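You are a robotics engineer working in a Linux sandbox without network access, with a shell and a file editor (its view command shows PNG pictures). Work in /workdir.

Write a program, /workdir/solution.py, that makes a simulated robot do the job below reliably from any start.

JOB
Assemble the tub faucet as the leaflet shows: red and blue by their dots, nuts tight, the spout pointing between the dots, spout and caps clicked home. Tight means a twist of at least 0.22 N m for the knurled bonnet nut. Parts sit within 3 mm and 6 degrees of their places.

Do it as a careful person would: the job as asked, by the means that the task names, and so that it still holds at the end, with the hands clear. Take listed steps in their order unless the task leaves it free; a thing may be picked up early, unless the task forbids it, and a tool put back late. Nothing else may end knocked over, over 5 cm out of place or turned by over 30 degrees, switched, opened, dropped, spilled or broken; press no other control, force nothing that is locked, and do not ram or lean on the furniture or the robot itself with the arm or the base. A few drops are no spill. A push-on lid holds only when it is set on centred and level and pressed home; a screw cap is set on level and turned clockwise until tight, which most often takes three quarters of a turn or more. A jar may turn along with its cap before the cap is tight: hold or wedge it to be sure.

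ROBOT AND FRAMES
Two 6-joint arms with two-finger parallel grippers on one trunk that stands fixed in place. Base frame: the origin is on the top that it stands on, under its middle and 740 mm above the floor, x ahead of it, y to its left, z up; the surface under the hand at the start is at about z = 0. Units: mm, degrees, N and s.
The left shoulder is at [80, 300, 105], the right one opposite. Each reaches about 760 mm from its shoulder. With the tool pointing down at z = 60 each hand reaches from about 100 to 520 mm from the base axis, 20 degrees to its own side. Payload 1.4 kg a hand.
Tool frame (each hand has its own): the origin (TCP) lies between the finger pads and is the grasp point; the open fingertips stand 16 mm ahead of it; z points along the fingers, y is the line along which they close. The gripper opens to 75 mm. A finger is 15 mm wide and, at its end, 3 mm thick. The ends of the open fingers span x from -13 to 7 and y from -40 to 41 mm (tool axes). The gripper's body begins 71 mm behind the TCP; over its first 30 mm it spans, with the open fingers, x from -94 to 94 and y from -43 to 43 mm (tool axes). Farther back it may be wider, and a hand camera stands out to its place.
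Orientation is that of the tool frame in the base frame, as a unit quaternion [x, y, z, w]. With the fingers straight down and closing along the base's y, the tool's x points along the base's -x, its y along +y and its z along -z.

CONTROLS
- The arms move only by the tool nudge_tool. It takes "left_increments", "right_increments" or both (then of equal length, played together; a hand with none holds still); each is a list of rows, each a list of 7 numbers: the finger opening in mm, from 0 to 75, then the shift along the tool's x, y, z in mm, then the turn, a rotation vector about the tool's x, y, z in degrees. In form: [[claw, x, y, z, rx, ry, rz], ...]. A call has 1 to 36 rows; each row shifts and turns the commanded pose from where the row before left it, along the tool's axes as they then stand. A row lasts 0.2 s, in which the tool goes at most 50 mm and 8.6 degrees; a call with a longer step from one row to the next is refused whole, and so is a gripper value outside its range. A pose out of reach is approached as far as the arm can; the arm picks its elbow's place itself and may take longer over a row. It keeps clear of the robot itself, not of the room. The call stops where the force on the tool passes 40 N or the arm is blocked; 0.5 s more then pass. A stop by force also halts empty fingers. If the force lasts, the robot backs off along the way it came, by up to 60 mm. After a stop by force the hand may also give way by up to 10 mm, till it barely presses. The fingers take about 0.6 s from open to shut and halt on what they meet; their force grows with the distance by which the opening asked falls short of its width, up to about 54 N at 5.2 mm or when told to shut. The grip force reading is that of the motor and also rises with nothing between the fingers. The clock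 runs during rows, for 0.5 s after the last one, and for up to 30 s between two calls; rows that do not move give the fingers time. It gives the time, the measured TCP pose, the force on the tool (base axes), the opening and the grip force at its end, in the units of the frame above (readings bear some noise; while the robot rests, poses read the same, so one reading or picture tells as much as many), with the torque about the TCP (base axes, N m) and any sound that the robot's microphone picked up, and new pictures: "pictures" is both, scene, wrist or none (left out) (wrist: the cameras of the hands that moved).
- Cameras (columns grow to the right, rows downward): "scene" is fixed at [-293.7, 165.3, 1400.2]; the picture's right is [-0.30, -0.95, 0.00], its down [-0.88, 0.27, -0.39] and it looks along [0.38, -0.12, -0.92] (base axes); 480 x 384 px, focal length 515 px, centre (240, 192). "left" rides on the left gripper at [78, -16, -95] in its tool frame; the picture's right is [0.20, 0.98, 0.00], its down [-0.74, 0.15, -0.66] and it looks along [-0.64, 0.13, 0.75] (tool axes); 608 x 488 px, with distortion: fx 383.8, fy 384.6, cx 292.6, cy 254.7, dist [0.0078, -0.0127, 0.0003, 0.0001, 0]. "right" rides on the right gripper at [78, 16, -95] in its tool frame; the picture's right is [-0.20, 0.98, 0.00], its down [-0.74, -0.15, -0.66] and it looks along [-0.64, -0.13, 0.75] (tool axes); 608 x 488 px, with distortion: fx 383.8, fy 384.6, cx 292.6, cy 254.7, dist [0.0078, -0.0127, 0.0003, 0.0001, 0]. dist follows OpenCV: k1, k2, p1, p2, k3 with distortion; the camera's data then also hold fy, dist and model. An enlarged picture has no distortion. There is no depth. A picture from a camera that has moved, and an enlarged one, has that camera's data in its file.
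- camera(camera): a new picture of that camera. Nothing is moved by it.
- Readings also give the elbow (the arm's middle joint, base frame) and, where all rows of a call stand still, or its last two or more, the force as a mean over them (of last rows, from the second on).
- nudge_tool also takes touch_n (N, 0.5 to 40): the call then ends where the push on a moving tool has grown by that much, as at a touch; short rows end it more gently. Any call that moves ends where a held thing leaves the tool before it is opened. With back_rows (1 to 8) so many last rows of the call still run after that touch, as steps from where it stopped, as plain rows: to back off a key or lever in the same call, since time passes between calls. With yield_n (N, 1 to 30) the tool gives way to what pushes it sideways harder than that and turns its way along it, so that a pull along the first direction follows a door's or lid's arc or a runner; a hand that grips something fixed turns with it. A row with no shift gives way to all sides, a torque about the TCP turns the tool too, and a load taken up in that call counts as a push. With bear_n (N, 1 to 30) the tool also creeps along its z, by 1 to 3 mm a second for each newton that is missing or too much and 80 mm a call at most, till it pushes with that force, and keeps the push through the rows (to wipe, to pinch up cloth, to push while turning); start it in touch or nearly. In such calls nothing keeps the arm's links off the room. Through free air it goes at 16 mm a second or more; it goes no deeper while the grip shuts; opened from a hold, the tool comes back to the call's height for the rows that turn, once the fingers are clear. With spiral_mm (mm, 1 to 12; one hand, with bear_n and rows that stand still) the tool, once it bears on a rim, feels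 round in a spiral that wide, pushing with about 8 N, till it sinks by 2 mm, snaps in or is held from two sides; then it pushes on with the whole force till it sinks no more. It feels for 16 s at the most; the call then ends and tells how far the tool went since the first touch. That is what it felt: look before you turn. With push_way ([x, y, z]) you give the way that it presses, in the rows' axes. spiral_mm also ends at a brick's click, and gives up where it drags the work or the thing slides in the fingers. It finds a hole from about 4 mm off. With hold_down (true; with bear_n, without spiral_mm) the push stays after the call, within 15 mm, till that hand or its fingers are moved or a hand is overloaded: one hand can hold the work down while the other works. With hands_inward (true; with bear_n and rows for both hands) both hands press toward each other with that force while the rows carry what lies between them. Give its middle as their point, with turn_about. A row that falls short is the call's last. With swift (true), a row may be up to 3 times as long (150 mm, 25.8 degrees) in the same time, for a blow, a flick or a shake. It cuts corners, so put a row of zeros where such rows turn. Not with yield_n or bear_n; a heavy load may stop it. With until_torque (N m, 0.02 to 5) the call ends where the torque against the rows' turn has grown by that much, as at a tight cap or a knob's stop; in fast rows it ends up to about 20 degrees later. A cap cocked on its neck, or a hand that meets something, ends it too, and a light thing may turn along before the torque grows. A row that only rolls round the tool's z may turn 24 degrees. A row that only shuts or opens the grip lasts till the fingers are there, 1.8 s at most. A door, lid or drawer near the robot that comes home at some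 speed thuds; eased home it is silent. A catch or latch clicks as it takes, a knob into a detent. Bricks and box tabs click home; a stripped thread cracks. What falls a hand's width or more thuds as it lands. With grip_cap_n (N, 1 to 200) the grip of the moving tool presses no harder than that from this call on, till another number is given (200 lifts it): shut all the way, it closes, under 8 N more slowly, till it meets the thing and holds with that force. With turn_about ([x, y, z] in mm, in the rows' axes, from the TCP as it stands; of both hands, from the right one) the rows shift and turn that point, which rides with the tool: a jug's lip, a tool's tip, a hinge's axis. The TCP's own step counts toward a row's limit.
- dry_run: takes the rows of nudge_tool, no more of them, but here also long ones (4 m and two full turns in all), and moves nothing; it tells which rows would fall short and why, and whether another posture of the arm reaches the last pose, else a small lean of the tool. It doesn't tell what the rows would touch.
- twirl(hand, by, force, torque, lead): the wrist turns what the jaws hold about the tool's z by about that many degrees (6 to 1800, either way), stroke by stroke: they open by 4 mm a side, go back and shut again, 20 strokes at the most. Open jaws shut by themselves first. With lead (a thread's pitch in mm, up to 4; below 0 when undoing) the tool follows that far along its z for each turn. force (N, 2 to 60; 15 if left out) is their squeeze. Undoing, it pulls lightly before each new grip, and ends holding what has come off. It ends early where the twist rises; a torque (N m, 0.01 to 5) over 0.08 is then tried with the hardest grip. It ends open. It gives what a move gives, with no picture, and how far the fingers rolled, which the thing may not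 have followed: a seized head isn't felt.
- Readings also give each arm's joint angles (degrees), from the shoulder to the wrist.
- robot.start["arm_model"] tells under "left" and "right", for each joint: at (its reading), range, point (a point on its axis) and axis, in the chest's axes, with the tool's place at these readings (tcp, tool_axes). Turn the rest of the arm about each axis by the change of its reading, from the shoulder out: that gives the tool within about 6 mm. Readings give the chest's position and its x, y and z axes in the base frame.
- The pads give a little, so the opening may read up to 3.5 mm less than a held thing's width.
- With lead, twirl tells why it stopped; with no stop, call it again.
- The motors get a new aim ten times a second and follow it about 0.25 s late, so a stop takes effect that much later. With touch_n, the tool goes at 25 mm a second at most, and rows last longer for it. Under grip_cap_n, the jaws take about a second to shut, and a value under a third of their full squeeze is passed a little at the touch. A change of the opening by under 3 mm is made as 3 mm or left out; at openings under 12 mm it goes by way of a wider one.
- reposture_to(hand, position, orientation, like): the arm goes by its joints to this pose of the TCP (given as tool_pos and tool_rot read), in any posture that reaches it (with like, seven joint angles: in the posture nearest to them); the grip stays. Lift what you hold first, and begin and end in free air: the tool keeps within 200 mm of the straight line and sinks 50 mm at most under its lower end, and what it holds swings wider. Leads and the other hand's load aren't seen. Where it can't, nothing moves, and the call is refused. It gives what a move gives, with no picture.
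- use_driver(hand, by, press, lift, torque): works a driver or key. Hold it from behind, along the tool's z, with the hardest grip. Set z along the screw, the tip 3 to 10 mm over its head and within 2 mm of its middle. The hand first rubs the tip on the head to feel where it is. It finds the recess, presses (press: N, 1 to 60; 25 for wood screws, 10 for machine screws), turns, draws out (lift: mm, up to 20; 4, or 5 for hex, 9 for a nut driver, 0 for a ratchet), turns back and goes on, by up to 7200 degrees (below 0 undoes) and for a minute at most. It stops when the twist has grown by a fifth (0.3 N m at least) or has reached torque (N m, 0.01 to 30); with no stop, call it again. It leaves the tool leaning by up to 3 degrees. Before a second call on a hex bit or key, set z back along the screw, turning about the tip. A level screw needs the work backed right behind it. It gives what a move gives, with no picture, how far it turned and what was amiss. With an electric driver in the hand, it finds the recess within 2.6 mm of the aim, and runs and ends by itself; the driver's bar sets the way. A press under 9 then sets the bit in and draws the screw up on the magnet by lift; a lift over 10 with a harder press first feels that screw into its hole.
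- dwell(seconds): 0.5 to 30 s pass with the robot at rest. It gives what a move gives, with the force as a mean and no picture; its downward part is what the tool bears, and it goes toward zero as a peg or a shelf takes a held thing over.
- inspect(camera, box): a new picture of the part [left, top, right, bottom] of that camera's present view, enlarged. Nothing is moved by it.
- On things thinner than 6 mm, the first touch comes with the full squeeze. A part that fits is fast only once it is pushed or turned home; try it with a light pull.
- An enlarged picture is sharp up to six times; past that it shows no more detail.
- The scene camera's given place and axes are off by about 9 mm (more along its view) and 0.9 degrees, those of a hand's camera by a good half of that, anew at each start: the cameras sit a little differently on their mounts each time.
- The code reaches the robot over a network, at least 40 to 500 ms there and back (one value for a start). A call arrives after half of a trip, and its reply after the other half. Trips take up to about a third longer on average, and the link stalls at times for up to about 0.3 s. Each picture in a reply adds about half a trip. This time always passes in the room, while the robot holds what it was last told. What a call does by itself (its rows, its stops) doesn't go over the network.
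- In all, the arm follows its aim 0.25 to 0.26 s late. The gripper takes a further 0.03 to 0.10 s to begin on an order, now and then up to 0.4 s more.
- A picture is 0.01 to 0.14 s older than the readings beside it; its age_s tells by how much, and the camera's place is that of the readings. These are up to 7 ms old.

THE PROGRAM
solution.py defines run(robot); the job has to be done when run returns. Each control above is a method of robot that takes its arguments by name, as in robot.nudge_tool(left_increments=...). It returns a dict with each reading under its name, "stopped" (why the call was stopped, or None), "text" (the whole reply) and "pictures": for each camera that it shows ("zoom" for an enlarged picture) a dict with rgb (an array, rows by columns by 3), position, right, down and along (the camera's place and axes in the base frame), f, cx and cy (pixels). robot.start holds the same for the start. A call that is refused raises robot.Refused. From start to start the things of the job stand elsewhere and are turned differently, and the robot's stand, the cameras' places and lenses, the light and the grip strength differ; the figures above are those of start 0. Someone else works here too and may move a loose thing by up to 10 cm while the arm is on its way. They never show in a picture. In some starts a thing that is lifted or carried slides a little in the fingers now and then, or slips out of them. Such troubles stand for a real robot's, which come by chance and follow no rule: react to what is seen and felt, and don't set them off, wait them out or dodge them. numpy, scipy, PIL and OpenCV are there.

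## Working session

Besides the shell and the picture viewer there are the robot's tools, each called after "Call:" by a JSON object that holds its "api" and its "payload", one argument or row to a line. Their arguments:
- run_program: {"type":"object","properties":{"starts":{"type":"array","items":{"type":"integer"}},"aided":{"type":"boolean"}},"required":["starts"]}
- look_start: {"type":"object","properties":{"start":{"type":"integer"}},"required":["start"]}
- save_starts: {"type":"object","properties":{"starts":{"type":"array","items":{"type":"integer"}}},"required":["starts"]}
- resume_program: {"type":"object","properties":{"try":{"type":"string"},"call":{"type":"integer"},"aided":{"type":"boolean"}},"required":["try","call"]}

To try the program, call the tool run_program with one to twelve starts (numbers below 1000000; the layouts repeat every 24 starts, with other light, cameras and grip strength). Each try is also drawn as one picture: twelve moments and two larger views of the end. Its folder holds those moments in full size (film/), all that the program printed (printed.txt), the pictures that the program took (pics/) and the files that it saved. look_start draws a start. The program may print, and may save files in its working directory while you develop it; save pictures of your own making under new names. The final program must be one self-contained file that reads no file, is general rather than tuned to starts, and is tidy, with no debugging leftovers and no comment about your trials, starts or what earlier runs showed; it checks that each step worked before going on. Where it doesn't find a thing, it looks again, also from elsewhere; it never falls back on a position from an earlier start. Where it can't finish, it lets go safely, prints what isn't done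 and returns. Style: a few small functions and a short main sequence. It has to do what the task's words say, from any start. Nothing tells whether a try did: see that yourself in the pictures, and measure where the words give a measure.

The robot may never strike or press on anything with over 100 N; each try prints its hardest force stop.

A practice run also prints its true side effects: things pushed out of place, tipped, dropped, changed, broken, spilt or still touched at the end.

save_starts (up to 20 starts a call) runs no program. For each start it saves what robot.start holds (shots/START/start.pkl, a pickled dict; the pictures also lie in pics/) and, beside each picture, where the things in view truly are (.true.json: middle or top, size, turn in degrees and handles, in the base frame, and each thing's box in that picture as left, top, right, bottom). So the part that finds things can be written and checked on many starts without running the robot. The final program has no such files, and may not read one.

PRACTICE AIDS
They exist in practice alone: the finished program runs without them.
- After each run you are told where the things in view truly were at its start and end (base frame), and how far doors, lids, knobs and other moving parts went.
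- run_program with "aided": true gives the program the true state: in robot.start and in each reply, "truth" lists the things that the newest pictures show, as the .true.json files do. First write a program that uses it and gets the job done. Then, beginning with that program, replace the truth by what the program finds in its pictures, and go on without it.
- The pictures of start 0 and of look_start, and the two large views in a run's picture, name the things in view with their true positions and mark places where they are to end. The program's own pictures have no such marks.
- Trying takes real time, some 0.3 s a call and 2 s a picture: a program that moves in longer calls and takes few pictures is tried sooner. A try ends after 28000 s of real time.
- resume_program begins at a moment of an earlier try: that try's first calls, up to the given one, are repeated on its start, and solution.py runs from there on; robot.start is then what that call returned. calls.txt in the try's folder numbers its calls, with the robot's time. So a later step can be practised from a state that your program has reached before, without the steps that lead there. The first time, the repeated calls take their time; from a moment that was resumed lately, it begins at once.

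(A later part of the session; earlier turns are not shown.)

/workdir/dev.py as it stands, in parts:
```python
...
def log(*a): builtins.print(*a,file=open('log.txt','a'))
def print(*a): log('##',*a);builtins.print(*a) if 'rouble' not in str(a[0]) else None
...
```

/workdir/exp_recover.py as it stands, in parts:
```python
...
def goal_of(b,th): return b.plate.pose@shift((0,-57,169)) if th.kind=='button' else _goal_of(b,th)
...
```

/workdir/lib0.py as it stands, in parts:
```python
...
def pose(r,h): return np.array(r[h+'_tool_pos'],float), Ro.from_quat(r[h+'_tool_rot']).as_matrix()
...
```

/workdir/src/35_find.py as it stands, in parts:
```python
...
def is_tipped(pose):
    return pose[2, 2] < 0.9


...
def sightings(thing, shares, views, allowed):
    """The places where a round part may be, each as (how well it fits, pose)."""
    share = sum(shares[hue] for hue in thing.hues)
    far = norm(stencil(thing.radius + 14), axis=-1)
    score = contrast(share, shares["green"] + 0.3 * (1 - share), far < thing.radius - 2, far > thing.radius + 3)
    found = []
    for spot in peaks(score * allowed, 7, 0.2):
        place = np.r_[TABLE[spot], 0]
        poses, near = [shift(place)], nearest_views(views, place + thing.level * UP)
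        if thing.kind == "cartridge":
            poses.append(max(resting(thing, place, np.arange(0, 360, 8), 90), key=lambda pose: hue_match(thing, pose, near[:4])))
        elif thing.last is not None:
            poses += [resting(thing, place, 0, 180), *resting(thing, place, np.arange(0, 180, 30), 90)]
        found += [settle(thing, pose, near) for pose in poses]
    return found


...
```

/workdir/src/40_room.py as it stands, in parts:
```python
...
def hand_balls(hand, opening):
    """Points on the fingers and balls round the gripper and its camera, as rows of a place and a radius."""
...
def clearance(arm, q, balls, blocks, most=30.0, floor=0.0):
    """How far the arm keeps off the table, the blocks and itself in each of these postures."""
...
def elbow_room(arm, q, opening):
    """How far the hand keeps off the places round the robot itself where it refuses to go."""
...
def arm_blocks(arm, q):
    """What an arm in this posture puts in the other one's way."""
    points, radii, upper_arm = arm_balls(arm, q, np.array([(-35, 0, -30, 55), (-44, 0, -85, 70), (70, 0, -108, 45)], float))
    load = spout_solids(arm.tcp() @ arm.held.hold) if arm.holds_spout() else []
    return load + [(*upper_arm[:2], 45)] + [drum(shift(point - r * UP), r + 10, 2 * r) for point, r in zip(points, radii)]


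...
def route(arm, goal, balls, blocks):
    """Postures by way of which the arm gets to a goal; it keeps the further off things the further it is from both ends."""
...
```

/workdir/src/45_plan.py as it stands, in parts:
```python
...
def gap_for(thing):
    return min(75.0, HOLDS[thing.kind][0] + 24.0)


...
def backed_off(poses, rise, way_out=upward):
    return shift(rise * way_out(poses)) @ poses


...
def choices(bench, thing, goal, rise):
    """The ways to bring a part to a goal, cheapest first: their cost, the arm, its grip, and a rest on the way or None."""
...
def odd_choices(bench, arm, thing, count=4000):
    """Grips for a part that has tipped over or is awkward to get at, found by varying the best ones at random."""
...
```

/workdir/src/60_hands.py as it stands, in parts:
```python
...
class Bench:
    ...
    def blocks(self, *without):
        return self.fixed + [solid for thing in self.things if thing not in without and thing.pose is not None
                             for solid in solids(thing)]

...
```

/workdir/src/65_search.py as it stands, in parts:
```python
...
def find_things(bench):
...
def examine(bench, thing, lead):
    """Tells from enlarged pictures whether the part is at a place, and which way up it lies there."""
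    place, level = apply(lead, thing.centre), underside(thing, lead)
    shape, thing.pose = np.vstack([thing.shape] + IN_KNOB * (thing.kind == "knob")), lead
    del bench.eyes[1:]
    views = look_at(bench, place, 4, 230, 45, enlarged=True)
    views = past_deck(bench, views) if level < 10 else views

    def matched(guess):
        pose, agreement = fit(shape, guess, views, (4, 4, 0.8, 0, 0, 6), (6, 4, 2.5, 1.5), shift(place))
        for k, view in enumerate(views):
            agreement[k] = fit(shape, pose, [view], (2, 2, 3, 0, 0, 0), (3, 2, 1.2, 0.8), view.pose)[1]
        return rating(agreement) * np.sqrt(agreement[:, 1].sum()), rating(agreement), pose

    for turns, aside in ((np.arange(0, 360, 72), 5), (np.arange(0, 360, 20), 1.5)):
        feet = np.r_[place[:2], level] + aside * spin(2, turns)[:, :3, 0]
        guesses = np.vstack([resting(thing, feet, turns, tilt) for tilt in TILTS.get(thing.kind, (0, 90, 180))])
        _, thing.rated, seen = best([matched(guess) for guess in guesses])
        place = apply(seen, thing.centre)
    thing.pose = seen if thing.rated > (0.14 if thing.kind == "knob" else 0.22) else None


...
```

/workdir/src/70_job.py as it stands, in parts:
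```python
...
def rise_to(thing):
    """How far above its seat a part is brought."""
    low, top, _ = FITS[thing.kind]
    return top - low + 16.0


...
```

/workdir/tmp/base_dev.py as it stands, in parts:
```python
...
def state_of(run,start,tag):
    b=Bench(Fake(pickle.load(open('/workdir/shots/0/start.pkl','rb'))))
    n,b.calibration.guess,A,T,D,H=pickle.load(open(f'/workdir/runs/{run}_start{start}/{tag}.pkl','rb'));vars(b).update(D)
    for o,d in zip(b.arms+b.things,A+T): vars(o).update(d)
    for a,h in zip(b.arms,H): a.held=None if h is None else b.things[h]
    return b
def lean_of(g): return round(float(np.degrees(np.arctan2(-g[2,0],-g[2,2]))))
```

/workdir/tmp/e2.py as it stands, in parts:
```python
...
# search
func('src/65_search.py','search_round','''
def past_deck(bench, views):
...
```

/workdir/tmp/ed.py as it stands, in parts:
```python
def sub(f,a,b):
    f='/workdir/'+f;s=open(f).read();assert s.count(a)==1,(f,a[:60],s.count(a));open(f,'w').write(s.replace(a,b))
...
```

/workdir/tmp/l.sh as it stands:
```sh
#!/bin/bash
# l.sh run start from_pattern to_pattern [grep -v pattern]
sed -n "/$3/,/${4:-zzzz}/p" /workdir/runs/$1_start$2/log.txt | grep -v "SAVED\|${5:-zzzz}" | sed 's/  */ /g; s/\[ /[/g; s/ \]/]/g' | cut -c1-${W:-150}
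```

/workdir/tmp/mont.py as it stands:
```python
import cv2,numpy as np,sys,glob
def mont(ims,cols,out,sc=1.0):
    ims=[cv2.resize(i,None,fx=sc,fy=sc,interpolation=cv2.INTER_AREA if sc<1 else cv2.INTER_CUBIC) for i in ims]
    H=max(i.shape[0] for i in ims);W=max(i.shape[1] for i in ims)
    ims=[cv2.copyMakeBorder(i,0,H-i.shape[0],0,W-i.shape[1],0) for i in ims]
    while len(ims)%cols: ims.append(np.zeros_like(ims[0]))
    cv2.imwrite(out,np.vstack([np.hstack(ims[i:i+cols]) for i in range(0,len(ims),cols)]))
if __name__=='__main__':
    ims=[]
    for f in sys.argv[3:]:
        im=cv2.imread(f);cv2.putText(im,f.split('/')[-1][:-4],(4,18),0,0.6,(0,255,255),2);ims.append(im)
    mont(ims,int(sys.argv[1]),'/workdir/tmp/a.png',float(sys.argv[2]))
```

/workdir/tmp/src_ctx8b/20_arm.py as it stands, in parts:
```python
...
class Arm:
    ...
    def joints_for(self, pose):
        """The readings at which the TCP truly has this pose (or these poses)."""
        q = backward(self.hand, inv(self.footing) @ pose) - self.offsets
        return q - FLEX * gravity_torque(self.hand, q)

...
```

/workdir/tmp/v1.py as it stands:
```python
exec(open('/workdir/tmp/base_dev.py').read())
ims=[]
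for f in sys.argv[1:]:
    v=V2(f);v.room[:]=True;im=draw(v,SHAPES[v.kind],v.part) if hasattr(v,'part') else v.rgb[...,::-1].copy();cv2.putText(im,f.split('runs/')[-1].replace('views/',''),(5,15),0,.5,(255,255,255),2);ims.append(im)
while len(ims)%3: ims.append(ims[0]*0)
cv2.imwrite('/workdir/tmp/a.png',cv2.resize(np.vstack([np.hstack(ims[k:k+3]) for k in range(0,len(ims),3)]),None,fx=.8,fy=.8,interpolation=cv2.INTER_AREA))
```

View /workdir/tmp/a.png

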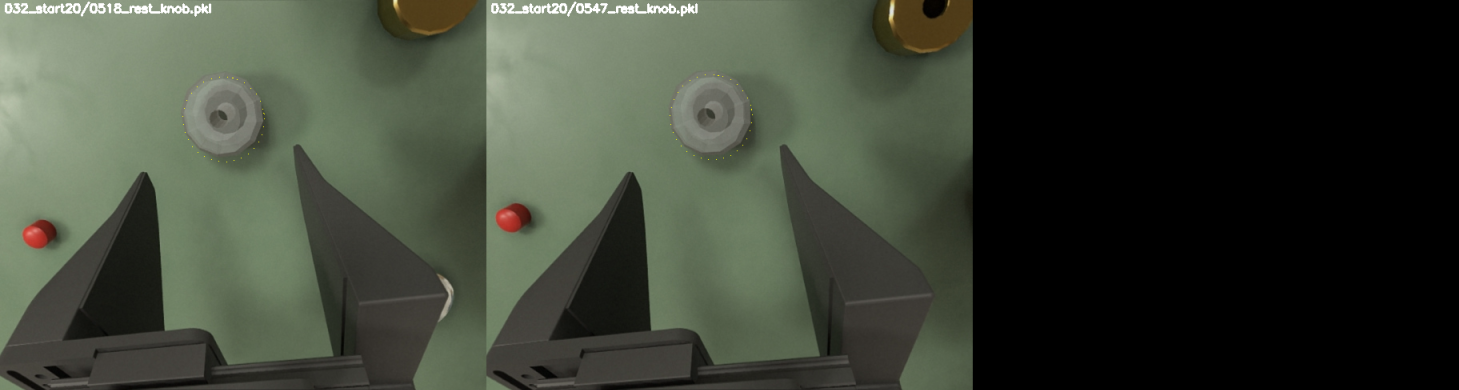

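```bash
cd /workdir && cat > tmp/e.py <<'E'
import sys;sys.path.insert(0,'/workdir/tmp');from ed import *
sub('35_find','elif thing.last is not None:','elif thing.pose is None and thing.last is not None:')
sub('65_search','(0.14 if thing.kind == "knob" else 0.22)','(0.14 if thing.kind in ("knob", "cover") else 0.22)')
E
cat tmp/ed.py; python3 tmp/e.py; cat > tmp/g2.py <<'E'
exec(open('/workdir/tmp/base_dev.py').read())
b=state_of('032',3,'recover_red_cap');th=b.parts[8];print(th.pose,th.covered,b.plate.pose[:3,3])
for t in b.things: print(t.name,None if t.pose is None else t.pose[:3,3])
for a in b.arms: print(a.q,len(odd_choices(b,a,th)))
E
python3 tmp/g2.py; python3 tmp/v1.py $(ls runs/032_start3/views/*look* | awk -F/ '$4>"0194" && $4<"0225"' | head -6)
```

```text
def sub(f,a,b):
    f='/workdir/'+f;s=open(f).read();assert s.count(a)==1,(f,a[:60],s.count(a));open(f,'w').write(s.replace(a,b))
def func(f,name,new):
    """replace top-level def/class `name` by new text"""
    import re
    f='/workdir/'+f;s=open(f).read();m=re.search(r'^(def|class) '+name+r'\b.*?(?=^\S|\Z)',s,re.S|re.M)
    m=re.search(r'^(?:def|class) '+name+r'\b[^\n]*\n(?:(?:[ \t][^\n]*)?\n)*',s,re.M);assert m,(f,name)
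    open(f,'w').write((s[:m.start()]+(new.strip('\n')+'\n\n\n' if new.strip() else '')+s[m.end():]).rstrip('\n')+'\n')
[[ -0.     0.89  -0.46 255.73]
 [ -0.    -0.46  -0.89 -53.84]
 [ -1.     0.     0.     9.58]
 [  0.     0.     0.     1.  ]] False [330.42  -0.5    0.06]
red cartridge [187.08 413.15   0.83]
blue cartridge [542.49 341.1   -0.45]
red nut [ 250.46 -337.72    0.3 ]
blue nut [ 158.39 -241.25    0.68]
red cover [ 484.8  -262.68   -0.81]
blue cover [ 376.59 -238.92    0.11]
red knob [148.74 119.43   0.  ]
blue knob [226.7   36.78   0.29]
red cap [255.73 -53.84   9.58]
blue cap [ 343.9  -333.37    0.8 ]
flange [459.11  17.44   0.06]
spout [430.42 329.    19.62]
button [ 189.78 -158.27    0.  ]
holder [372.75 329.31  -0.13]
plate [330.42  -0.5    0.06]
[  0.12  -4.76 109.31  76.52  58.5  -39.16] 0
[-32.22 -31.97  91.81  74.52  -0.39  -0.21] 0Traceback (most recent call last):
  File "/workdir/tmp/e.py", line 2, in <module>
    sub('35_find','elif thing.last is not None:','elif thing.pose is None and thing.last is not None:')
    ~~~^^^^^^^^^^^^^^^^^^^^^^^^^^^^^^^^^^^^^^^^^^^^^^^^^^^^^^^^^^^^^^^^^^^^^^^^^^^^^^^^^^^^^^^^^^^^^^^^
  File "/workdir/tmp/ed.py", line 2, in sub
    f='/workdir/'+f;s=open(f).read();assert s.count(a)==1,(f,a[:60],s.count(a));open(f,'w').write(s.replace(a,b))
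                      ~~~~^^^
FileNotFoundError: [Errno 2] No such file or directory: '/workdir/35_find'
```

View /workdir/tmp/a.png

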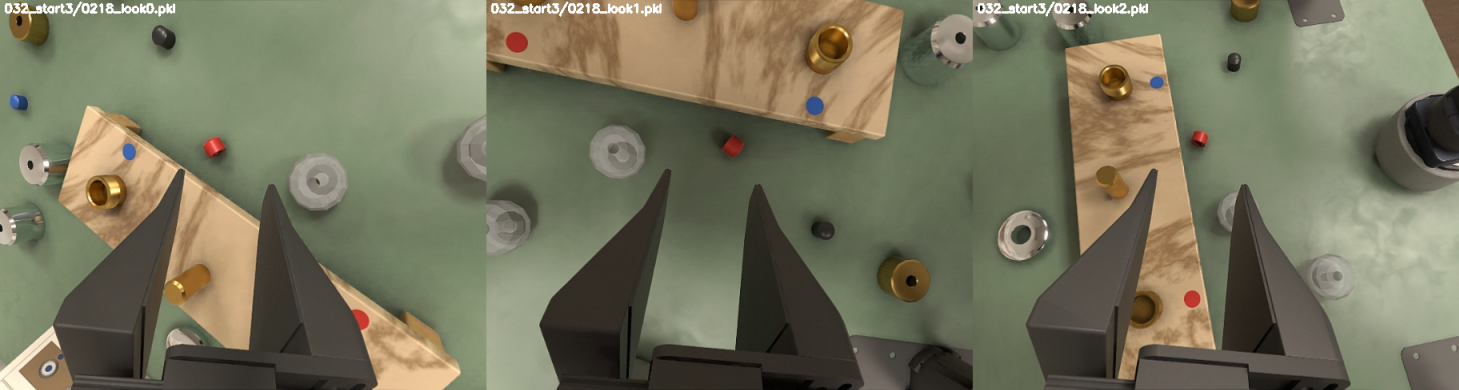

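```bash
cd /workdir && sed -i "s#'35_find'#'src/35_find.py'#; s#'65_search'#'src/65_search.py'#" tmp/e.py && python3 tmp/e.py && python3 build.py dev.py && cp -r src tmp/src_033 && ls runs | grep "^02[67]" | tr '\n' ' '; df -h /workdir | tail -1; free -m
```

```text
2193 lines
026_start0 026_start1 026_start2 026_start22 026_start23 026_start5 026_start6 026_start8 027_start0 027_start10 027_start12 027_start14 027_start21 027_start23 027_start4 027_start8 /dev/vda        252G  4.3G   77G   6% /
               total        used        free      shared  buff/cache   available
Mem:            3984         369        3498          13         354        3615
Swap:              0           0           0
```

Call:
{"api": "run_program", "payload": {
  "starts": [48,49,50,51,52,53,54,55,57,58],
  "aided": true
}}

```text
start 48: the program ran to its end; ended at 1783 s after 897 calls; force stops 0; side effects: none; picture: runs/033_start48/film.png
truly, at the start (base frame, mm): faucet deck plate middle [257.0, 2.0, 43.0], turned 2.0 degrees; valve cartridge middle [159.0, 250.0, 41.0], turned -99.0 degrees; valve cover middle [493.0, -266.0, 21.0], turned -47.0 degrees; crystal knob middle [188.0, 118.0, 18.0], turned -105.0 degrees; valve cover middle [182.0, -271.0, 21.0], turned -51.0 degrees; crystal knob middle [148.0, -399.0, 18.0], turned 170.0 degrees; spout flange middle [319.0, -392.0, 6.0], turned 33.0 degrees; knurled bonnet nut middle [254.0, -97.0, 11.0], turned -15.0 degrees; knurled bonnet nut middle [414.0, -236.0, 11.0], turned -105.0 degrees; arched spout middle [410.0, 451.0, 80.0], turned -96.0 degrees; spout holder middle [410.0, 451.0, 44.0], turned -96.0 degrees; leaflet middle [619.0, 69.0, 133.0], turned -98.0 degrees
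truly, at the end (base frame, mm): faucet deck plate middle [257.0, 2.0, 43.0], turned 2.0 degrees; crystal knob middle [142.0, -1.0, 105.0], turned -127.0 degrees; valve cover middle [370.0, 6.0, 67.0], turned 118.0 degrees; crystal knob middle [372.0, 5.0, 105.0], turned -44.0 degrees; index cap middle [372.0, 6.0, 130.0], turned -75.0 degrees; arched spout middle [255.0, -43.0, 118.0], turned -1.0 degrees; diverter button middle [255.0, -56.0, 178.0], turned -62.0 degrees; spout holder middle [410.0, 451.0, 44.0], turned -96.0 degrees
The faucet is assembled.

start 49: the program ran to its end; ended at 1993 s after 860 calls; force stops 0; side effects: none; picture: runs/033_start49/film.png
truly, at the start (base frame, mm): faucet deck plate middle [318.0, 7.0, 43.0], turned 96.0 degrees; valve cartridge middle [198.0, 317.0, 41.0], turned 42.0 degrees; valve cover middle [377.0, -305.0, 21.0], turned -115.0 degrees; crystal knob middle [112.0, 76.0, 18.0], turned 156.0 degrees; valve cartridge middle [206.0, 115.0, 41.0], turned 163.0 degrees; valve cover middle [524.0, -319.0, 21.0], turned -161.0 degrees; crystal knob middle [163.0, -472.0, 18.0], turned 116.0 degrees; spout flange middle [487.0, -216.0, 6.0], turned -18.0 degrees; knurled bonnet nut middle [193.0, -122.0, 11.0], turned -114.0 degrees; knurled bonnet nut middle [326.0, -396.0, 11.0], turned -103.0 degrees; arched spout middle [377.0, 407.0, 80.0], turned -71.0 degrees; diverter button middle [350.0, 239.0, 9.0], turned -103.0 degrees; spout holder middle [377.0, 407.0, 44.0], turned -71.0 degrees; leaflet middle [555.0, 54.0, 133.0], turned -94.0 degrees
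truly, at the end (base frame, mm): faucet deck plate middle [317.0, 7.0, 43.0], turned 96.0 degrees; valve cover middle [305.0, 122.0, 67.0], turned -19.0 degrees; crystal knob middle [306.0, 122.0, 105.0], turned 144.0 degrees; valve cover middle [328.0, -107.0, 67.0], turned -128.0 degrees; crystal knob middle [329.0, -107.0, 105.0], turned 90.0 degrees; spout flange middle [305.0, 6.0, 52.0], turned 114.0 degrees; index cap middle [329.0, -107.0, 130.0], turned 38.0 degrees; arched spout middle [363.0, 11.0, 118.0], turned 95.0 degrees; diverter button middle [375.0, 12.0, 178.0], turned -105.0 degrees; spout holder middle [377.0, 407.0, 44.0], turned -71.0 degrees
a look is left out: the right arm finds no free way
The faucet is assembled.

start 50: the program ran to its end; ended at 2061 s after 1016 calls; force stops 0; side effects: none; picture: runs/033_start50/film.png
truly, at the start (base frame, mm): faucet deck plate middle [306.0, 187.0, 43.0], turned -92.0 degrees; valve cartridge middle [89.0, 419.0, 41.0], turned 2.0 degrees; valve cover middle [457.0, -238.0, 21.0], turned 16.0 degrees; crystal knob middle [195.0, 77.0, 18.0], turned -143.0 degrees; valve cartridge middle [445.0, 373.0, 41.0], turned -169.0 degrees; valve cover middle [40.0, -101.0, 21.0], turned -109.0 degrees; crystal knob middle [288.0, -311.0, 18.0], turned 107.0 degrees; spout flange middle [489.0, 5.0, 6.0], turned 157.0 degrees; knurled bonnet nut middle [241.0, -74.0, 11.0], turned -120.0 degrees; index cap middle [120.0, -71.0, 7.0], turned 103.0 degrees; knurled bonnet nut middle [433.0, -160.0, 11.0], turned -101.0 degrees; index cap middle [321.0, -152.0, 7.0], turned -86.0 degrees; arched spout middle [340.0, 551.0, 80.0], turned -93.0 degrees; diverter button middle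 [518.0, 212.0, 9.0], turned 44.0 degrees; leaflet middle [648.0, 206.0, 133.0], turned -89.0 degrees; spout holder middle [340.0, 551.0, 44.0], turned -93.0 degrees
truly, at the end (base frame, mm): faucet deck plate middle [306.0, 187.0, 43.0], turned -91.0 degrees; valve cover middle [302.0, 72.0, 67.0], turned 57.0 degrees; crystal knob middle [303.0, 72.0, 105.0], turned -150.0 degrees; valve cover middle [309.0, 302.0, 67.0], turned -9.0 degrees; crystal knob middle [309.0, 302.0, 105.0], turned -130.0 degrees; spout flange middle [318.0, 188.0, 52.0], turned 174.0 degrees; index cap middle [309.0, 302.0, 130.0], turned 156.0 degrees; index cap middle [303.0, 72.0, 130.0], turned -70.0 degrees; arched spout middle [261.0, 189.0, 118.0], turned -92.0 degrees; diverter button middle [248.0, 189.0, 178.0], turned 38.0 degrees; spout holder middle [340.0, 551.0, 44.0], turned -93.0 degrees
The faucet is assembled.

start 51: the program ran to its end; ended at 1675 s after 826 calls; force stops 0; side effects: none; picture: runs/033_start51/film.png
truly, at the start (base frame, mm): faucet deck plate middle [330.0, 0.0, 43.0], turned -90.0 degrees; valve cartridge middle [187.0, 414.0, 41.0], turned 148.0 degrees; valve cover middle [484.0, -262.0, 21.0], turned 39.0 degrees; valve cover middle [377.0, -239.0, 21.0], turned -168.0 degrees; crystal knob middle [226.0, 37.0, 18.0], turned 52.0 degrees; spout flange middle [459.0, 18.0, 6.0], turned -121.0 degrees; knurled bonnet nut middle [157.0, -241.0, 11.0], turned 70.0 degrees; index cap middle [381.0, -426.0, 7.0], turned -72.0 degrees; knurled bonnet nut middle [249.0, -338.0, 11.0], turned -70.0 degrees; index cap middle [343.0, -334.0, 7.0], turned 123.0 degrees; arched spout middle [372.0, 330.0, 80.0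], turned -90.0 degrees; diverter button middle [58.0, 95.0, 9.0], turned 144.0 degrees; spout holder middle [373.0, 330.0, 44.0], turned -90.0 degrees; leaflet middle [627.0, 71.0, 133.0], turned -85.0 degrees
truly, at the end (base frame, mm): faucet deck plate middle [330.0, 0.0, 43.0], turned -90.0 degrees; valve cover middle [329.0, 114.0, 67.0], turned 80.0 degrees; crystal knob middle [330.0, 115.0, 105.0], turned 159.0 degrees; valve cover middle [329.0, -115.0, 67.0], turned -151.0 degrees; crystal knob middle [330.0, -115.0, 105.0], turned 57.0 degrees; spout flange middle [341.0, -1.0, 52.0], turned -151.0 degrees; knurled bonnet nut middle [330.0, -115.0, 69.0], turned 33.0 degrees; index cap middle [330.0, 115.0, 130.0], turned 6.0 degrees; index cap middle [330.0, -115.0, 130.0], turned 165.0 degrees; arched spout middle [284.0, 0.0, 118.0], turned -90.0 degrees; diverter button middle [272.0, 0.0, 178.0], turned -41.0 degrees; spout holder middle [372.0, 330.0, 44.0], turned -90.0 degrees
The faucet is assembled.

start 52: the program ran to its end; ended at 1760 s after 882 calls; force stops 0; side effects: none; picture: runs/033_start52/film.png
truly, at the start (base frame, mm): faucet deck plate middle [355.0, 11.0, 43.0], turned 92.0 degrees; valve cartridge middle [214.0, 220.0, 41.0], turned 88.0 degrees; valve cover middle [173.0, -40.0, 21.0], turned 137.0 degrees; crystal knob middle [44.0, -127.0, 18.0], turned -15.0 degrees; valve cartridge middle [361.0, 242.0, 41.0], turned -175.0 degrees; valve cover middle [581.0, -285.0, 21.0], turned -172.0 degrees; crystal knob middle [160.0, 124.0, 18.0], turned 101.0 degrees; spout flange middle [287.0, -382.0, 6.0], turned -101.0 degrees; knurled bonnet nut middle [250.0, -129.0, 11.0], turned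 -142.0 degrees; index cap middle [261.0, -290.0, 7.0], turned -23.0 degrees; knurled bonnet nut middle [425.0, -237.0, 11.0], turned -92.0 degrees; index cap middle [355.0, -254.0, 7.0], turned 62.0 degrees; arched spout middle [353.0, 415.0, 80.0], turned -70.0 degrees; diverter button middle [210.0, 307.0, 9.0], turned 96.0 degrees; spout holder middle [354.0, 415.0, 44.0], turned -70.0 degrees; leaflet middle [617.0, 103.0, 133.0], turned -86.0 degrees
truly, at the end (base frame, mm): faucet deck plate middle [354.0, 11.0, 43.0], turned 92.0 degrees; valve cover middle [349.0, 125.0, 67.0], turned -178.0 degrees; crystal knob middle [350.0, 126.0, 105.0], turned 65.0 degrees; valve cover middle [358.0, -105.0, 67.0], turned -139.0 degrees; crystal knob middle [359.0, -104.0, 105.0], turned 61.0 degrees; spout flange middle [342.0, 10.0, 52.0], turned 15.0 degrees; index cap middle [359.0, -104.0, 130.0], turned 177.0 degrees; index cap middle [350.0, 126.0, 130.0], turned 158.0 degrees; arched spout middle [400.0, 13.0, 118.0], turned 92.0 degrees; diverter button middle [412.0, 13.0, 178.0], turned 68.0 degrees; spout holder middle [354.0, 415.0, 44.0], turned -70.0 degrees
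The faucet is assembled.

start 53: the program ran to its end; ended at 1790 s after 819 calls; force stops 0; side effects: none; picture: runs/033_start53/film.png
truly, at the start (base frame, mm): faucet deck plate middle [321.0, 195.0, 43.0], turned -94.0 degrees; valve cartridge middle [509.0, 204.0, 11.0], turned 153.0 degrees; valve cover middle [139.0, -153.0, 21.0], turned 9.0 degrees; crystal knob middle [191.0, 126.0, 18.0], turned 10.0 degrees; valve cartridge middle [491.0, 685.0, 41.0], turned -69.0 degrees; valve cover middle [436.0, -58.0, 21.0], turned 40.0 degrees; crystal knob middle [141.0, -231.0, 18.0], turned -7.0 degrees; spout flange middle [471.0, 262.0, 6.0], turned 156.0 degrees; knurled bonnet nut middle [201.0, -25.0, 11.0], turned -88.0 degrees; index cap middle [316.0, -238.0, 7.0], turned -51.0 degrees; knurled bonnet nut middle [286.0, -79.0, 11.0], turned 163.0 degrees; index cap middle [223.0, -124.0, 7.0], turned -86.0 degrees; arched spout middle [365.0, 517.0, 80.0], turned -90.0 degrees; leaflet middle [635.0, 298.0, 133.0], turned -90.0 degrees; spout holder middle [365.0, 517.0, 44.0], turned -90.0 degrees
truly, at the end (base frame, mm): faucet deck plate middle [321.0, 196.0, 43.0], turned -94.0 degrees; valve cover middle [329.0, 310.0, 67.0], turned 132.0 degrees; crystal knob middle [313.0, 81.0, 105.0], turned 25.0 degrees; valve cover middle [313.0, 81.0, 67.0], turned 42.0 degrees; crystal knob middle [329.0, 310.0, 105.0], turned 55.0 degrees; spout flange middle [333.0, 195.0, 52.0], turned 135.0 degrees; index cap middle [329.0, 310.0, 130.0], turned 12.0 degrees; arched spout middle [275.0, 200.0, 118.0], turned -95.0 degrees; diverter button middle [150.0, 257.0, 9.0], turned 23.0 degrees; spout holder middle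 [366.0, 517.0, 44.0], turned -90.0 degrees
Not done: put the button on

start 54: the program ran to its end; ended at 1691 s after 851 calls; force stops 0; side effects: none; picture: runs/033_start54/film.png
truly, at the start (base frame, mm): faucet deck plate middle [412.0, 269.0, 43.0], turned 90.0 degrees; valve cartridge middle [245.0, 428.0, 41.0], turned 161.0 degrees; valve cover middle [531.0, 32.0, 21.0], turned 59.0 degrees; crystal knob middle [464.0, -219.0, 18.0], turned -31.0 degrees; valve cartridge middle [463.0, 594.0, 41.0], turned 86.0 degrees; valve cover middle [431.0, -29.0, 21.0], turned 137.0 degrees; crystal knob middle [88.0, 92.0, 18.0], turned 125.0 degrees; spout flange middle [228.0, -207.0, 6.0], turned -75.0 degrees; knurled bonnet nut middle [262.0, 148.0, 11.0], turned -106.0 degrees; index cap middle [210.0, -60.0, 7.0], turned -121.0 degrees; knurled bonnet nut middle [305.0, -42.0, 11.0], turned -111.0 degrees; index cap middle [357.0, 47.0, 7.0], turned -95.0 degrees; arched spout middle [311.0, 590.0, 80.0], turned -64.0 degrees; diverter button middle [173.0, 308.0, 9.0], turned 119.0 degrees; leaflet middle [613.0, 332.0, 133.0], turned -82.0 degrees; spout holder middle [311.0, 591.0, 44.0], turned -64.0 degrees
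truly, at the end (base frame, mm): faucet deck plate middle [412.0, 269.0, 43.0], turned 91.0 degrees; valve cover middle [414.0, 154.0, 67.0], turned 65.0 degrees; crystal knob middle [413.0, 154.0, 105.0], turned 10.0 degrees; valve cover middle [410.0, 384.0, 67.0], turned -172.0 degrees; crystal knob middle [411.0, 384.0, 105.0], turned 86.0 degrees; spout flange middle [400.0, 269.0, 52.0], turned -13.0 degrees; index cap middle [413.0, 154.0, 130.0], turned -78.0 degrees; index cap middle [411.0, 384.0, 130.0], turned -16.0 degrees; arched spout middle [258.0, 392.0, 20.0], turned 129.0 degrees; diverter button middle [173.0, 308.0, 9.0], turned 119.0 degrees; spout holder middle [311.0, 592.0, 44.0], turned -64.0 degrees; leaflet middle [613.0, 332.0, 133.0], turned -82.0 degrees
Not done: put the spout on, put the button on

start 55: the program ran to its end; ended at 1746 s after 859 calls; force stops 0; side effects: none; picture: runs/033_start55/film.png
truly, at the start (base frame, mm): faucet deck plate middle [305.0, 210.0, 43.0], turned -89.0 degrees; valve cartridge middle [192.0, 208.0, 41.0], turned -2.0 degrees; valve cover middle [66.0, 143.0, 21.0], turned 3.0 degrees; crystal knob middle [432.0, 140.0, 18.0], turned 79.0 degrees; valve cartridge middle [410.0, 250.0, 41.0], turned -58.0 degrees; valve cover middle [468.0, -278.0, 21.0], turned -169.0 degrees; crystal knob middle [258.0, -159.0, 18.0], turned 126.0 degrees; spout flange middle [624.0, -164.0, 6.0], turned -20.0 degrees; knurled bonnet nut middle [165.0, 11.0, 11.0], turned 1.0 degrees; index cap middle [273.0, -92.0, 7.0], turned 164.0 degrees; knurled bonnet nut middle [392.0, -180.0, 11.0], turned -138.0 degrees; index cap middle [444.0, -30.0, 7.0], turned -111.0 degrees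; arched spout middle [409.0, 526.0, 80.0], turned -99.0 degrees; diverter button middle [143.0, 95.0, 9.0], turned -1.0 degrees; spout holder middle [409.0, 526.0, 44.0], turned -99.0 degrees; leaflet middle [612.0, 132.0, 133.0], turned -93.0 degrees
truly, at the end (base frame, mm): faucet deck plate middle [304.0, 211.0, 43.0], turned -89.0 degrees; valve cover middle [301.0, 325.0, 67.0], turned 72.0 degrees; crystal knob middle [302.0, 326.0, 105.0], turned 99.0 degrees; valve cover middle [306.0, 97.0, 67.0], turned -114.0 degrees; crystal knob middle [306.0, 96.0, 105.0], turned 156.0 degrees; spout flange middle [315.0, 211.0, 52.0], turned 148.0 degrees; index cap middle [302.0, 326.0, 130.0], turned -116.0 degrees; index cap middle [306.0, 96.0, 130.0], turned -105.0 degrees; arched spout middle [259.0, 210.0, 118.0], turned -89.0 degrees; diverter button middle [246.0, 210.0, 178.0], turned 139.0 degrees; spout holder middle [410.0, 526.0, 44.0], turned -99.0 degrees
The faucet is assembled.

start 57: the program ran to its end; ended at 1648 s after 771 calls; force stops 0; side effects: none; picture: runs/033_start57/film.png
truly, at the start (base frame, mm): faucet deck plate middle [283.0, 110.0, 43.0], turned 177.0 degrees; valve cover middle [555.0, -164.0, 21.0], turned -115.0 degrees; crystal knob middle [264.0, 259.0, 18.0], turned 18.0 degrees; valve cartridge middle [228.0, 434.0, 41.0], turned -88.0 degrees; valve cover middle [131.0, -205.0, 21.0], turned 62.0 degrees; crystal knob middle [378.0, -219.0, 18.0], turned 78.0 degrees; spout flange middle [108.0, -61.0, 6.0], turned -22.0 degrees; knurled bonnet nut middle [222.0, -57.0, 11.0], turned -150.0 degrees; index cap middle [223.0, -135.0, 7.0], turned -71.0 degrees; knurled bonnet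 nut middle [290.0, -286.0, 11.0], turned -77.0 degrees; index cap middle [259.0, -203.0, 7.0], turned -39.0 degrees; arched spout middle [354.0, 519.0, 80.0], turned -94.0 degrees; diverter button middle [203.0, 546.0, 9.0], turned -155.0 degrees; spout holder middle [354.0, 519.0, 44.0], turned -94.0 degrees; leaflet middle [596.0, 117.0, 133.0], turned -91.0 degrees
truly, at the end (base frame, mm): faucet deck plate middle [283.0, 110.0, 43.0], turned 178.0 degrees; valve cover middle [398.0, 105.0, 67.0], turned -118.0 degrees; crystal knob middle [397.0, 105.0, 105.0], turned -153.0 degrees; valve cover middle [167.0, 115.0, 67.0], turned -13.0 degrees; crystal knob middle [168.0, 114.0, 105.0], turned 148.0 degrees; spout flange middle [282.0, 98.0, 52.0], turned -14.0 degrees; index cap middle [397.0, 105.0, 130.0], turned -38.0 degrees; index cap middle [168.0, 115.0, 130.0], turned -30.0 degrees; arched spout middle [284.0, 155.0, 118.0], turned 178.0 degrees; diverter button middle [285.0, 168.0, 178.0], turned 106.0 degrees; spout holder middle [354.0, 519.0, 44.0], turned -94.0 degrees
The faucet is assembled.

start 58: the program ran to its end; ended at 1575 s after 806 calls; force stops 0; side effects: none; picture: runs/033_start58/film.png
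truly, at the start (base frame, mm): faucet deck plate middle [311.0, 142.0, 43.0], turned 155.0 degrees; valve cartridge middle [261.0, 318.0, 41.0], turned 154.0 degrees; valve cover middle [349.0, -338.0, 21.0], turned -57.0 degrees; crystal knob middle [489.0, -48.0, 18.0], turned -22.0 degrees; valve cartridge middle [392.0, 635.0, 41.0], turned -6.0 degrees; valve cover middle [136.0, -193.0, 21.0], turned -43.0 degrees; crystal knob middle [200.0, -45.0, 18.0], turned -125.0 degrees; spout flange middle [121.0, -41.0, 6.0], turned -172.0 degrees; knurled bonnet nut middle [305.0, -50.0, 11.0], turned -81.0 degrees; index cap middle [235.0, -121.0, 7.0], turned -121.0 degrees; knurled bonnet nut middle [428.0, -185.0, 11.0], turned 179.0 degrees; index cap middle [403.0, -96.0, 7.0], turned 136.0 degrees; arched spout middle [345.0, 497.0, 80.0], turned -92.0 degrees; diverter button middle [243.0, 369.0, 9.0], turned -115.0 degrees; spout holder middle [345.0, 497.0, 44.0], turned -92.0 degrees; leaflet middle [650.0, 279.0, 133.0], turned -91.0 degrees
truly, at the end (base frame, mm): faucet deck plate middle [311.0, 142.0, 43.0], turned 155.0 degrees; valve cover middle [414.0, 94.0, 67.0], turned 62.0 degrees; crystal knob middle [206.0, 191.0, 105.0], turned -12.0 degrees; valve cover middle [205.0, 191.0, 67.0], turned 100.0 degrees; crystal knob middle [415.0, 94.0, 105.0], turned -89.0 degrees; spout flange middle [305.0, 132.0, 52.0], turned -125.0 degrees; index cap middle [415.0, 94.0, 130.0], turned -74.0 degrees; index cap middle [206.0, 191.0, 130.0], turned 147.0 degrees; arched spout middle [329.0, 184.0, 118.0], turned 156.0 degrees; diverter button middle [334.0, 195.0, 178.0], turned 4.0 degrees; spout holder middle [345.0, 497.0, 44.0], turned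 -92.0 degrees
The faucet is assembled.
```

```bash
cd /workdir; cat > tmp/tr.sh <<'E'
#!/bin/bash
for d in /workdir/runs/$1_start*; do echo "== ${d##*start}"; grep -h "##\|STEP\|leant\|Traceback" $d/log.txt | grep -B1 "##\|leant\|Traceback" | grep -v "^--\|retire\|assembled" | cut -c1-110 | uniq -c | sed 's/^ *1 / /; s/## trouble://'; done
E
chmod +x tmp/tr.sh; tmp/tr.sh 033
```

```text
== 48
== 49
 STEP put_on_spout
 ## a look is left out: the right arm finds no free way
== 50
 STEP put_on_red_cartridge
      2  the fingers do not get round the red cartridge
 STEP put_on_red_cap
  the red cap is no longer where it was
== 51
 STEP put_on_blue_nut
  a move was stopped (stopped in row 10 (right hand): the held thing left the tool; the commanded po
== 52
 STEP tighten_red_nut
  a move was stopped (stopped in row 4 (right hand): the held thing left the tool; the commanded pos
== 53
 STEP put_on_red_cartridge
  the red cartridge is not seen on its seat
 STEP put_on_button
      7  the left arm finds no free way
 ## Not done: put the button on
== 54
 STEP put_on_blue_knob
  a move was stopped (stopped in row 6 (left hand): the held thing left the tool; the commanded pose
  a move was stopped (stopped in row 13 (left hand): the held thing left the tool; the commanded pos
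 STEP put_on_spout
  a move was stopped (stopped in row 6 (left hand): the held thing left the tool; the commanded pose
      6  the spout is not to be found
 ## Not done: put the spout on, put the button on
== 55
 STEP put_on_flange
  a move was stopped (stopped in row 8 (left hand): the held thing left the tool; the commanded pose
== 57
== 58
```

```bash
cd /workdir && W=190 tmp/l.sh 033 53 "STEP put_on_button" | head -30; echo; W=190 tmp/l.sh 033 54 "STEP put_on_spout" | head -30; echo;  W=190 tmp/l.sh 033 52 "STEP tighten_red_nut" "STEP put_on_blue_nut"
```

```text
STEP put_on_button
 plan button left lean -10.0 at [150.7 258.6 0.1] relay None
## trouble: the left arm finds no free way
 plan button left lean -10.0 at [150.7 258.6 0.1] relay None
## trouble: the left arm finds no free way
 plan button left lean -10.0 at [150.7 258.6 0.1] relay None
## trouble: the left arm finds no free way
 [798] looked at [321.2 196.1 45.6] ['r370', 'r372', 'r373']
 plan button left lean -10.0 at [150.7 258.6 0.1] relay None
## trouble: the left arm finds no free way
 plan button left lean -10.0 at [150.7 258.6 0.1] relay None
## trouble: the left arm finds no free way
 plan button left lean -10.0 at [150.7 258.6 0.1] relay None
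## trouble: the left arm finds no free way
 plan button left lean -10.0 at [150.7 258.6 0.1] relay None
## trouble: the left arm finds no free way
STEP retire
## Not done: put the button on

STEP put_on_spout
 plan spout left lean 16.0 at [363.5 613.5 19.9] relay (array([400.8, 268.4]), -108.0)
 [744] settle 0.67 moved [0.5 1.3 -0.7] -0.1 err [1.1 0.1 -0.8] yaw -64.6 -64.0
 lifted [314. 591. 112.9] -64.7 0.2 w 33.7 ([311.0, 591.0, 115.0], [54.0, 175.0], 1, -64.0) ([311.0, 591.0, 44.0], [0.0, 87.0], 0, -64.0)
 rest [400.8 268.4 57.3] tilt 0.0 tool 16.5
 ! 755 nudge_tool ['stopped in row 6 (left hand): the held thing left the tool; the commanded pose is now the measured one']
## trouble: a move was stopped (stopped in row 6 (left hand): the held thing left the tool; the commanded pose is now the measured one)
 [766] looked at [311.6 588.8 60.2] ['l370', 'l470', 'l371']
 [772] looked at [311.6 588.8 60.2] ['l369', 'l369', 'l370']
 spout NONE 0.12203768763850975
## trouble: the spout is not to be found
 [780] looked at [312.2 589.2 59.5] ['l371', 'l370', 'l370']
 [786] looked at [312.2 589.2 59.5] ['l370', 'l368', 'l369']
 spout NONE 0.11973337553852398
## trouble: the spout is not to be found
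 [794] looked at [412.8 268.5 46.3] ['l371', 'l371', 'l370']
 [800] looked at [312.3 589. 59.7] ['l370', 'l370', 'l369']
 [806] looked at [312.3 589. 59.7] ['l369', 'l369', 'l369']
 spout NONE 0.11705446797913499
## trouble: the spout is not to be found
 [814] looked at [312.3 589. 59.7] ['l370', 'l370', 'l370']
 [820] looked at [312.3 589. 59.7] ['l370', 'l370', 'l370']
 spout NONE 0.11638758563577559
## trouble: the spout is not to be found
 [828] looked at [312.2 589. 59.8] ['l369', 'l370', 'l369']
 [834] looked at [312.2 589. 59.8] ['l370', 'l370', 'l370']
 spout NONE 0.1167949594952388
## trouble: the spout is not to be found
 [842] looked at [312.2 589.1 59.6] ['l370', 'l370', 'l370']
 [848] looked at [312.2 589.1 59.6] ['l370', 'l370', 'l370']

STEP tighten_red_nut
 stroke right lean 0.0 span 165
 [141] screw None 165.0 torque 0.05 most 0.1 F 3 w 38.8
 [159] screw None 330.0 torque 0.09 most 0.09 F 3 w 37.7
 [177] screw None 495.0 torque 0.05 most 0.1 F 3 w 38.8
 [195] screw None 660.0 torque 0.07 most 0.1 F 4 w 37.6
 [213] screw None 825.0 torque 0.09 most 0.1 F 3 w 38.8
 [231] screw None 990.0 torque 0.08 most 0.11 F 1 w 37.7
 [245] screw 95 1095.0 torque 0.44 most 0.22 F 5 w 38.6
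 ! 254 nudge_tool ['stopped in row 4 (right hand): the held thing left the tool; the commanded pose is now the measured one']
 ! 255 reposture_to ['stopped (right hand): the held thing left the tool; the commanded pose is now the measured one']
## trouble: a move was stopped (stopped in row 4 (right hand): the held thing left the tool; the commanded pose is now the measured one)
 stroke right lean 0.0 span 165
 [266] screw 5 1125.0 torque 0.72 most 0.12 F 3 w 38.8
 [274] screw 5 1140.0 torque 0.71 most 0 F 2 w 38.4
STEP put_on_blue_nut
```

```bash
cd /workdir && grep -h "plan button" runs/026_start5/log.txt | head -3; cat > tmp/g3.py <<'E'
exec(open('/workdir/tmp/base_dev.py').read())
b=state_of('033',53,'put_on_spout');th=b.parts[12];goal=goal_of(b,th)
print([a.q for a in b.arms])
C=choices(b,th,goal,rise_to(th));print(len(C))
C+= [o for a in b.arms for o in odd_choices(b,a,th)[:3]]
for c,a,way,rest in C[:14]+C[-6:]:
    a.other.q=a.other.parked;a.opening=gap_for(th)
    q=a.joints_for(backed_off(th.pose@way,50,slanting));balls=hand_balls(a.hand,max(a.opening,a.width));bl=b.blocks()+arm_blocks(a.other,a.other.q);t0=time.time()
    try: r=len(route(a,q,balls,bl))
    except Trouble: r=None
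    print(round(c),a.hand,lean_of(way),q.round(),a.width,clearance(a,q[None],balls,bl).round(),elbow_room(a,q[None],a.opening).round(),r,round(time.time()-t0,1))
E
python3 tmp/g3.py
```

```text
 plan button left lean -14.0 at [150.3 258.7   1.7] relay None
 plan button left lean -14.0 at [150.3 258.7   1.7] relay None
 plan button left lean 16.0 at [128.9 121.    0. ] relay None
[array([-22.27,   4.41,  93.89,  70.92,  -4.9 , -16.29]), array([-31.53, -32.09,  92.3 ,  75.18,   0.73,   0.3 ])]
3
51 left -10 [ -5. -22. 137.  71.   2. -26.] 61.2 [1.] [8.] None 5.9
57 left -32 [ 29.  -6. 136.  74.  12. -25.] 61.2 [11.] [-0.] 3 0.9
72 left -10 [  1. -25. 139.  71.   3. -33.] 61.2 [2.] [-3.] 3 3.5
34 left -10 [ -8. -21. 136.  70.   2. -23.] 61.2 [3.] [14.] None 6.4
34 left -10 [ -8. -21. 136.  70.   2. -23.] 61.2 [3.] [14.] None 5.8
34 left -10 [ -8. -21. 136.  70.   2. -23.] 61.2 [3.] [13.] None 5.3
51 left -10 [ -5. -22. 137.  71.   2. -26.] 61.2 [1.] [8.] None 6.0
57 left -32 [ 29.  -6. 136.  74.  12. -25.] 61.2 [11.] [-0.] 3 0.8
72 left -10 [  1. -25. 139.  71.   3. -33.] 61.2 [2.] [-3.] 3 3.8
34 left -10 [ -8. -21. 136.  70.   2. -23.] 61.2 [3.] [14.] None 6.3
34 left -10 [ -8. -21. 136.  70.   2. -23.] 61.2 [3.] [14.] None 5.3
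34 left -10 [ -8. -21. 136.  70.   2. -23.] 61.2 [3.] [13.] None 4.6
```

View /workdir/runs/033_start54/film.png

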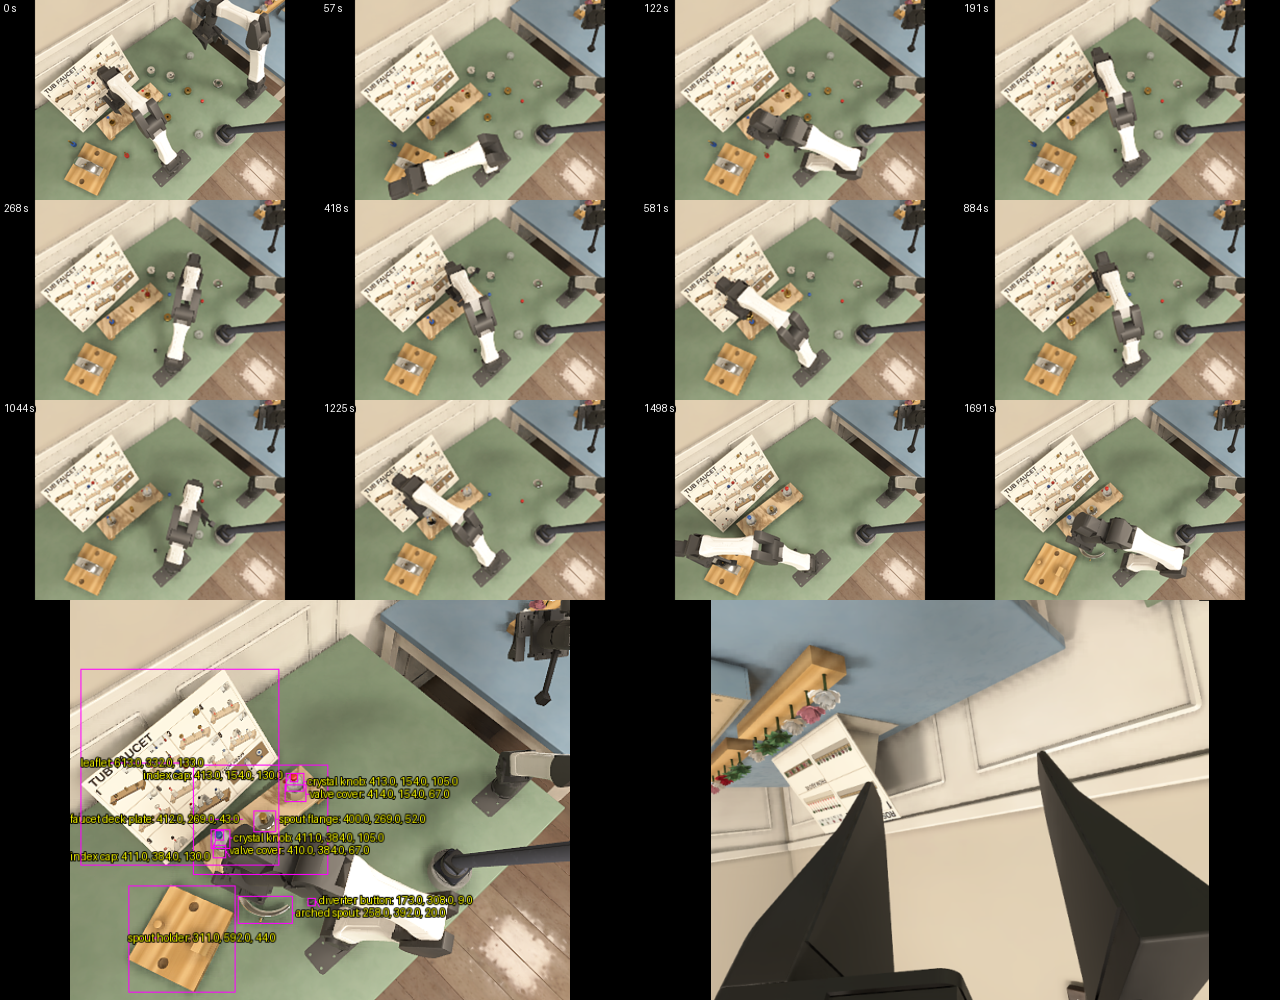

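```bash
cd /workdir && cat >> tmp/base_dev.py <<'E'
def tilt_of(P): return round(float(np.degrees(np.arccos(np.clip(P[2,2],-1,1)))))
def layout(n):
    d=[d for d in sorted(glob.glob('/workdir/runs/0[23]*_start*/find_things.pkl')) if int(d.split('start')[1].split('/')[0])%24==n and '026'<=d[14:17]<='033'][-1]
    b=state_of(d[14:17],d.split('start')[1].split('/')[0],'find_things')
    for a in b.arms: a.q=a.aim=a.parked
    return b
E
cat > tmp/g4.py <<'E'
exec(open('/workdir/tmp/base_dev.py').read())
for s in map(int,sys.argv[1:]):
    b=layout(s);b0=layout(s);line=f'{s}: ';t0=time.time()
    for t,t0_ in zip(b.parts,b0.parts):
        goal=goal_of(b,t)
        if t.pose is not None and not is_tipped(t.pose):
            c=min([999]+[o[0] for o in choices(b,t,goal,rise_to(t))])
            if c>16:
                c0=min([999]+[o[0] for o in choices(b0,t0_,goal,rise_to(t))]);line+=f'{t.name} {c:.0f}/{c0:.0f} {t.pose[:2,3].round()}  '
        t.pose=goal;t.mounted=True
    print(line,flush=True)
E
(python3 tmp/g4.py $(seq 0 11) > tmp/o0.txt 2>&1 & python3 tmp/g4.py $(seq 12 23) > tmp/o1.txt 2>&1; wait); cat tmp/o0.txt tmp/o1.txt
```

```text
0: blue cartridge 21/21 [110. 395.]  
1: 
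2: red cartridge 20/20 [ 95. 420.]  
3: 
4: 
5: button 51/33 [151. 259.]  
6: 
7: flange 20/20 [ 626. -165.]  
8: red cartridge 32/32 [778. 401.]  spout 999/999 [684. 438.]  
9: 
10: 
11: 
12: 
13: 
14: 
15: 
16: 
17: 
18: 
19: 
20: 
21: 
22: 
23: spout 31/30 [781. 339.]  
```

```bash
cd /workdir && for d in runs/02[5-9]_start* runs/03[03]_start*; do grep -h -B1 -A12 "no longer where" $d/log.txt | grep "no longer\|plan " | head -2 | tr '\n' ' ' | sed "s#^#${d#runs/} #; s/## trouble://; s/is no longer where it was//; s/  */ /g" | cut -c1-110; grep -q "no longer" $d/log.txt && (grep -h -B4 "no longer where" $d/log.txt | grep " plan " | head -1 | sed 's/.* at / from /; s/relay.*//; s/  */ /g'); done; ls -d runs/02[5-9]_start* runs/03[03]_start* | cut -c6-8 | uniq -c
```

```text
026_start1 the blue cover plan blue cover right lean 32.0 at [ 406.9 -213.4 1.4] relay None 
 from [ 377. -306.4 0. ] 
026_start22 the blue cartridge plan blue cartridge left lean 90.0 at [396. 249. 9.7] relay None 
 from [397.4 240. 11. ] 
026_start8 the red knob plan red knob left lean 16.0 at [114.4 33.8 -0.6] relay None 
 from [118.5 132.9 0.1] 
027_start10 the red nut plan red nut left lean 24.0 at [ 336.5 -165.5 -1.5] relay None 
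 from [ 408.1 -201.3 -0.7] 
027_start12 the blue nut plan blue nut left lean 8.0 at [381.3 -9.8 -1. ] relay None 
 from [358.3 -70.3 -0.2] 
027_start21 the red cover plan red cover right lean 16.0 at [ 549.9 -299.5 -1.7] relay None 
 from [ 549. -299.2 0.6] 
027_start23 the blue cover plan blue cover left lean 16.0 at [364.8 -58.3 -0.7] relay None 
 from [ 429.1 -117.1 -0.4] 
030_start40 the red nut plan red nut left lean 24.0 at [ 376.1 -115.5 -0.8] relay None 
 from [ 446.8 -101.5 -0.9] 
030_start43 the button ## trouble: the button is no longer where it was 
 from [436.3 229.1 -0.3] 
033_start50 the red cap plan red cap left lean 8.0 at [151.1 -20.9 -0.6] relay None 
 from [120.9 -70. 0.2] 
      2 025
      8 026
      8 027
      4 028
      5 029
      9 030
     10 033grep: runs/025_start2/log.txt: No such file or directory
grep: runs/025_start2/log.txt: No such file or directory
grep: runs/025_start5/log.txt: No such file or directory
grep: runs/025_start5/log.txt: No such file or directory
```

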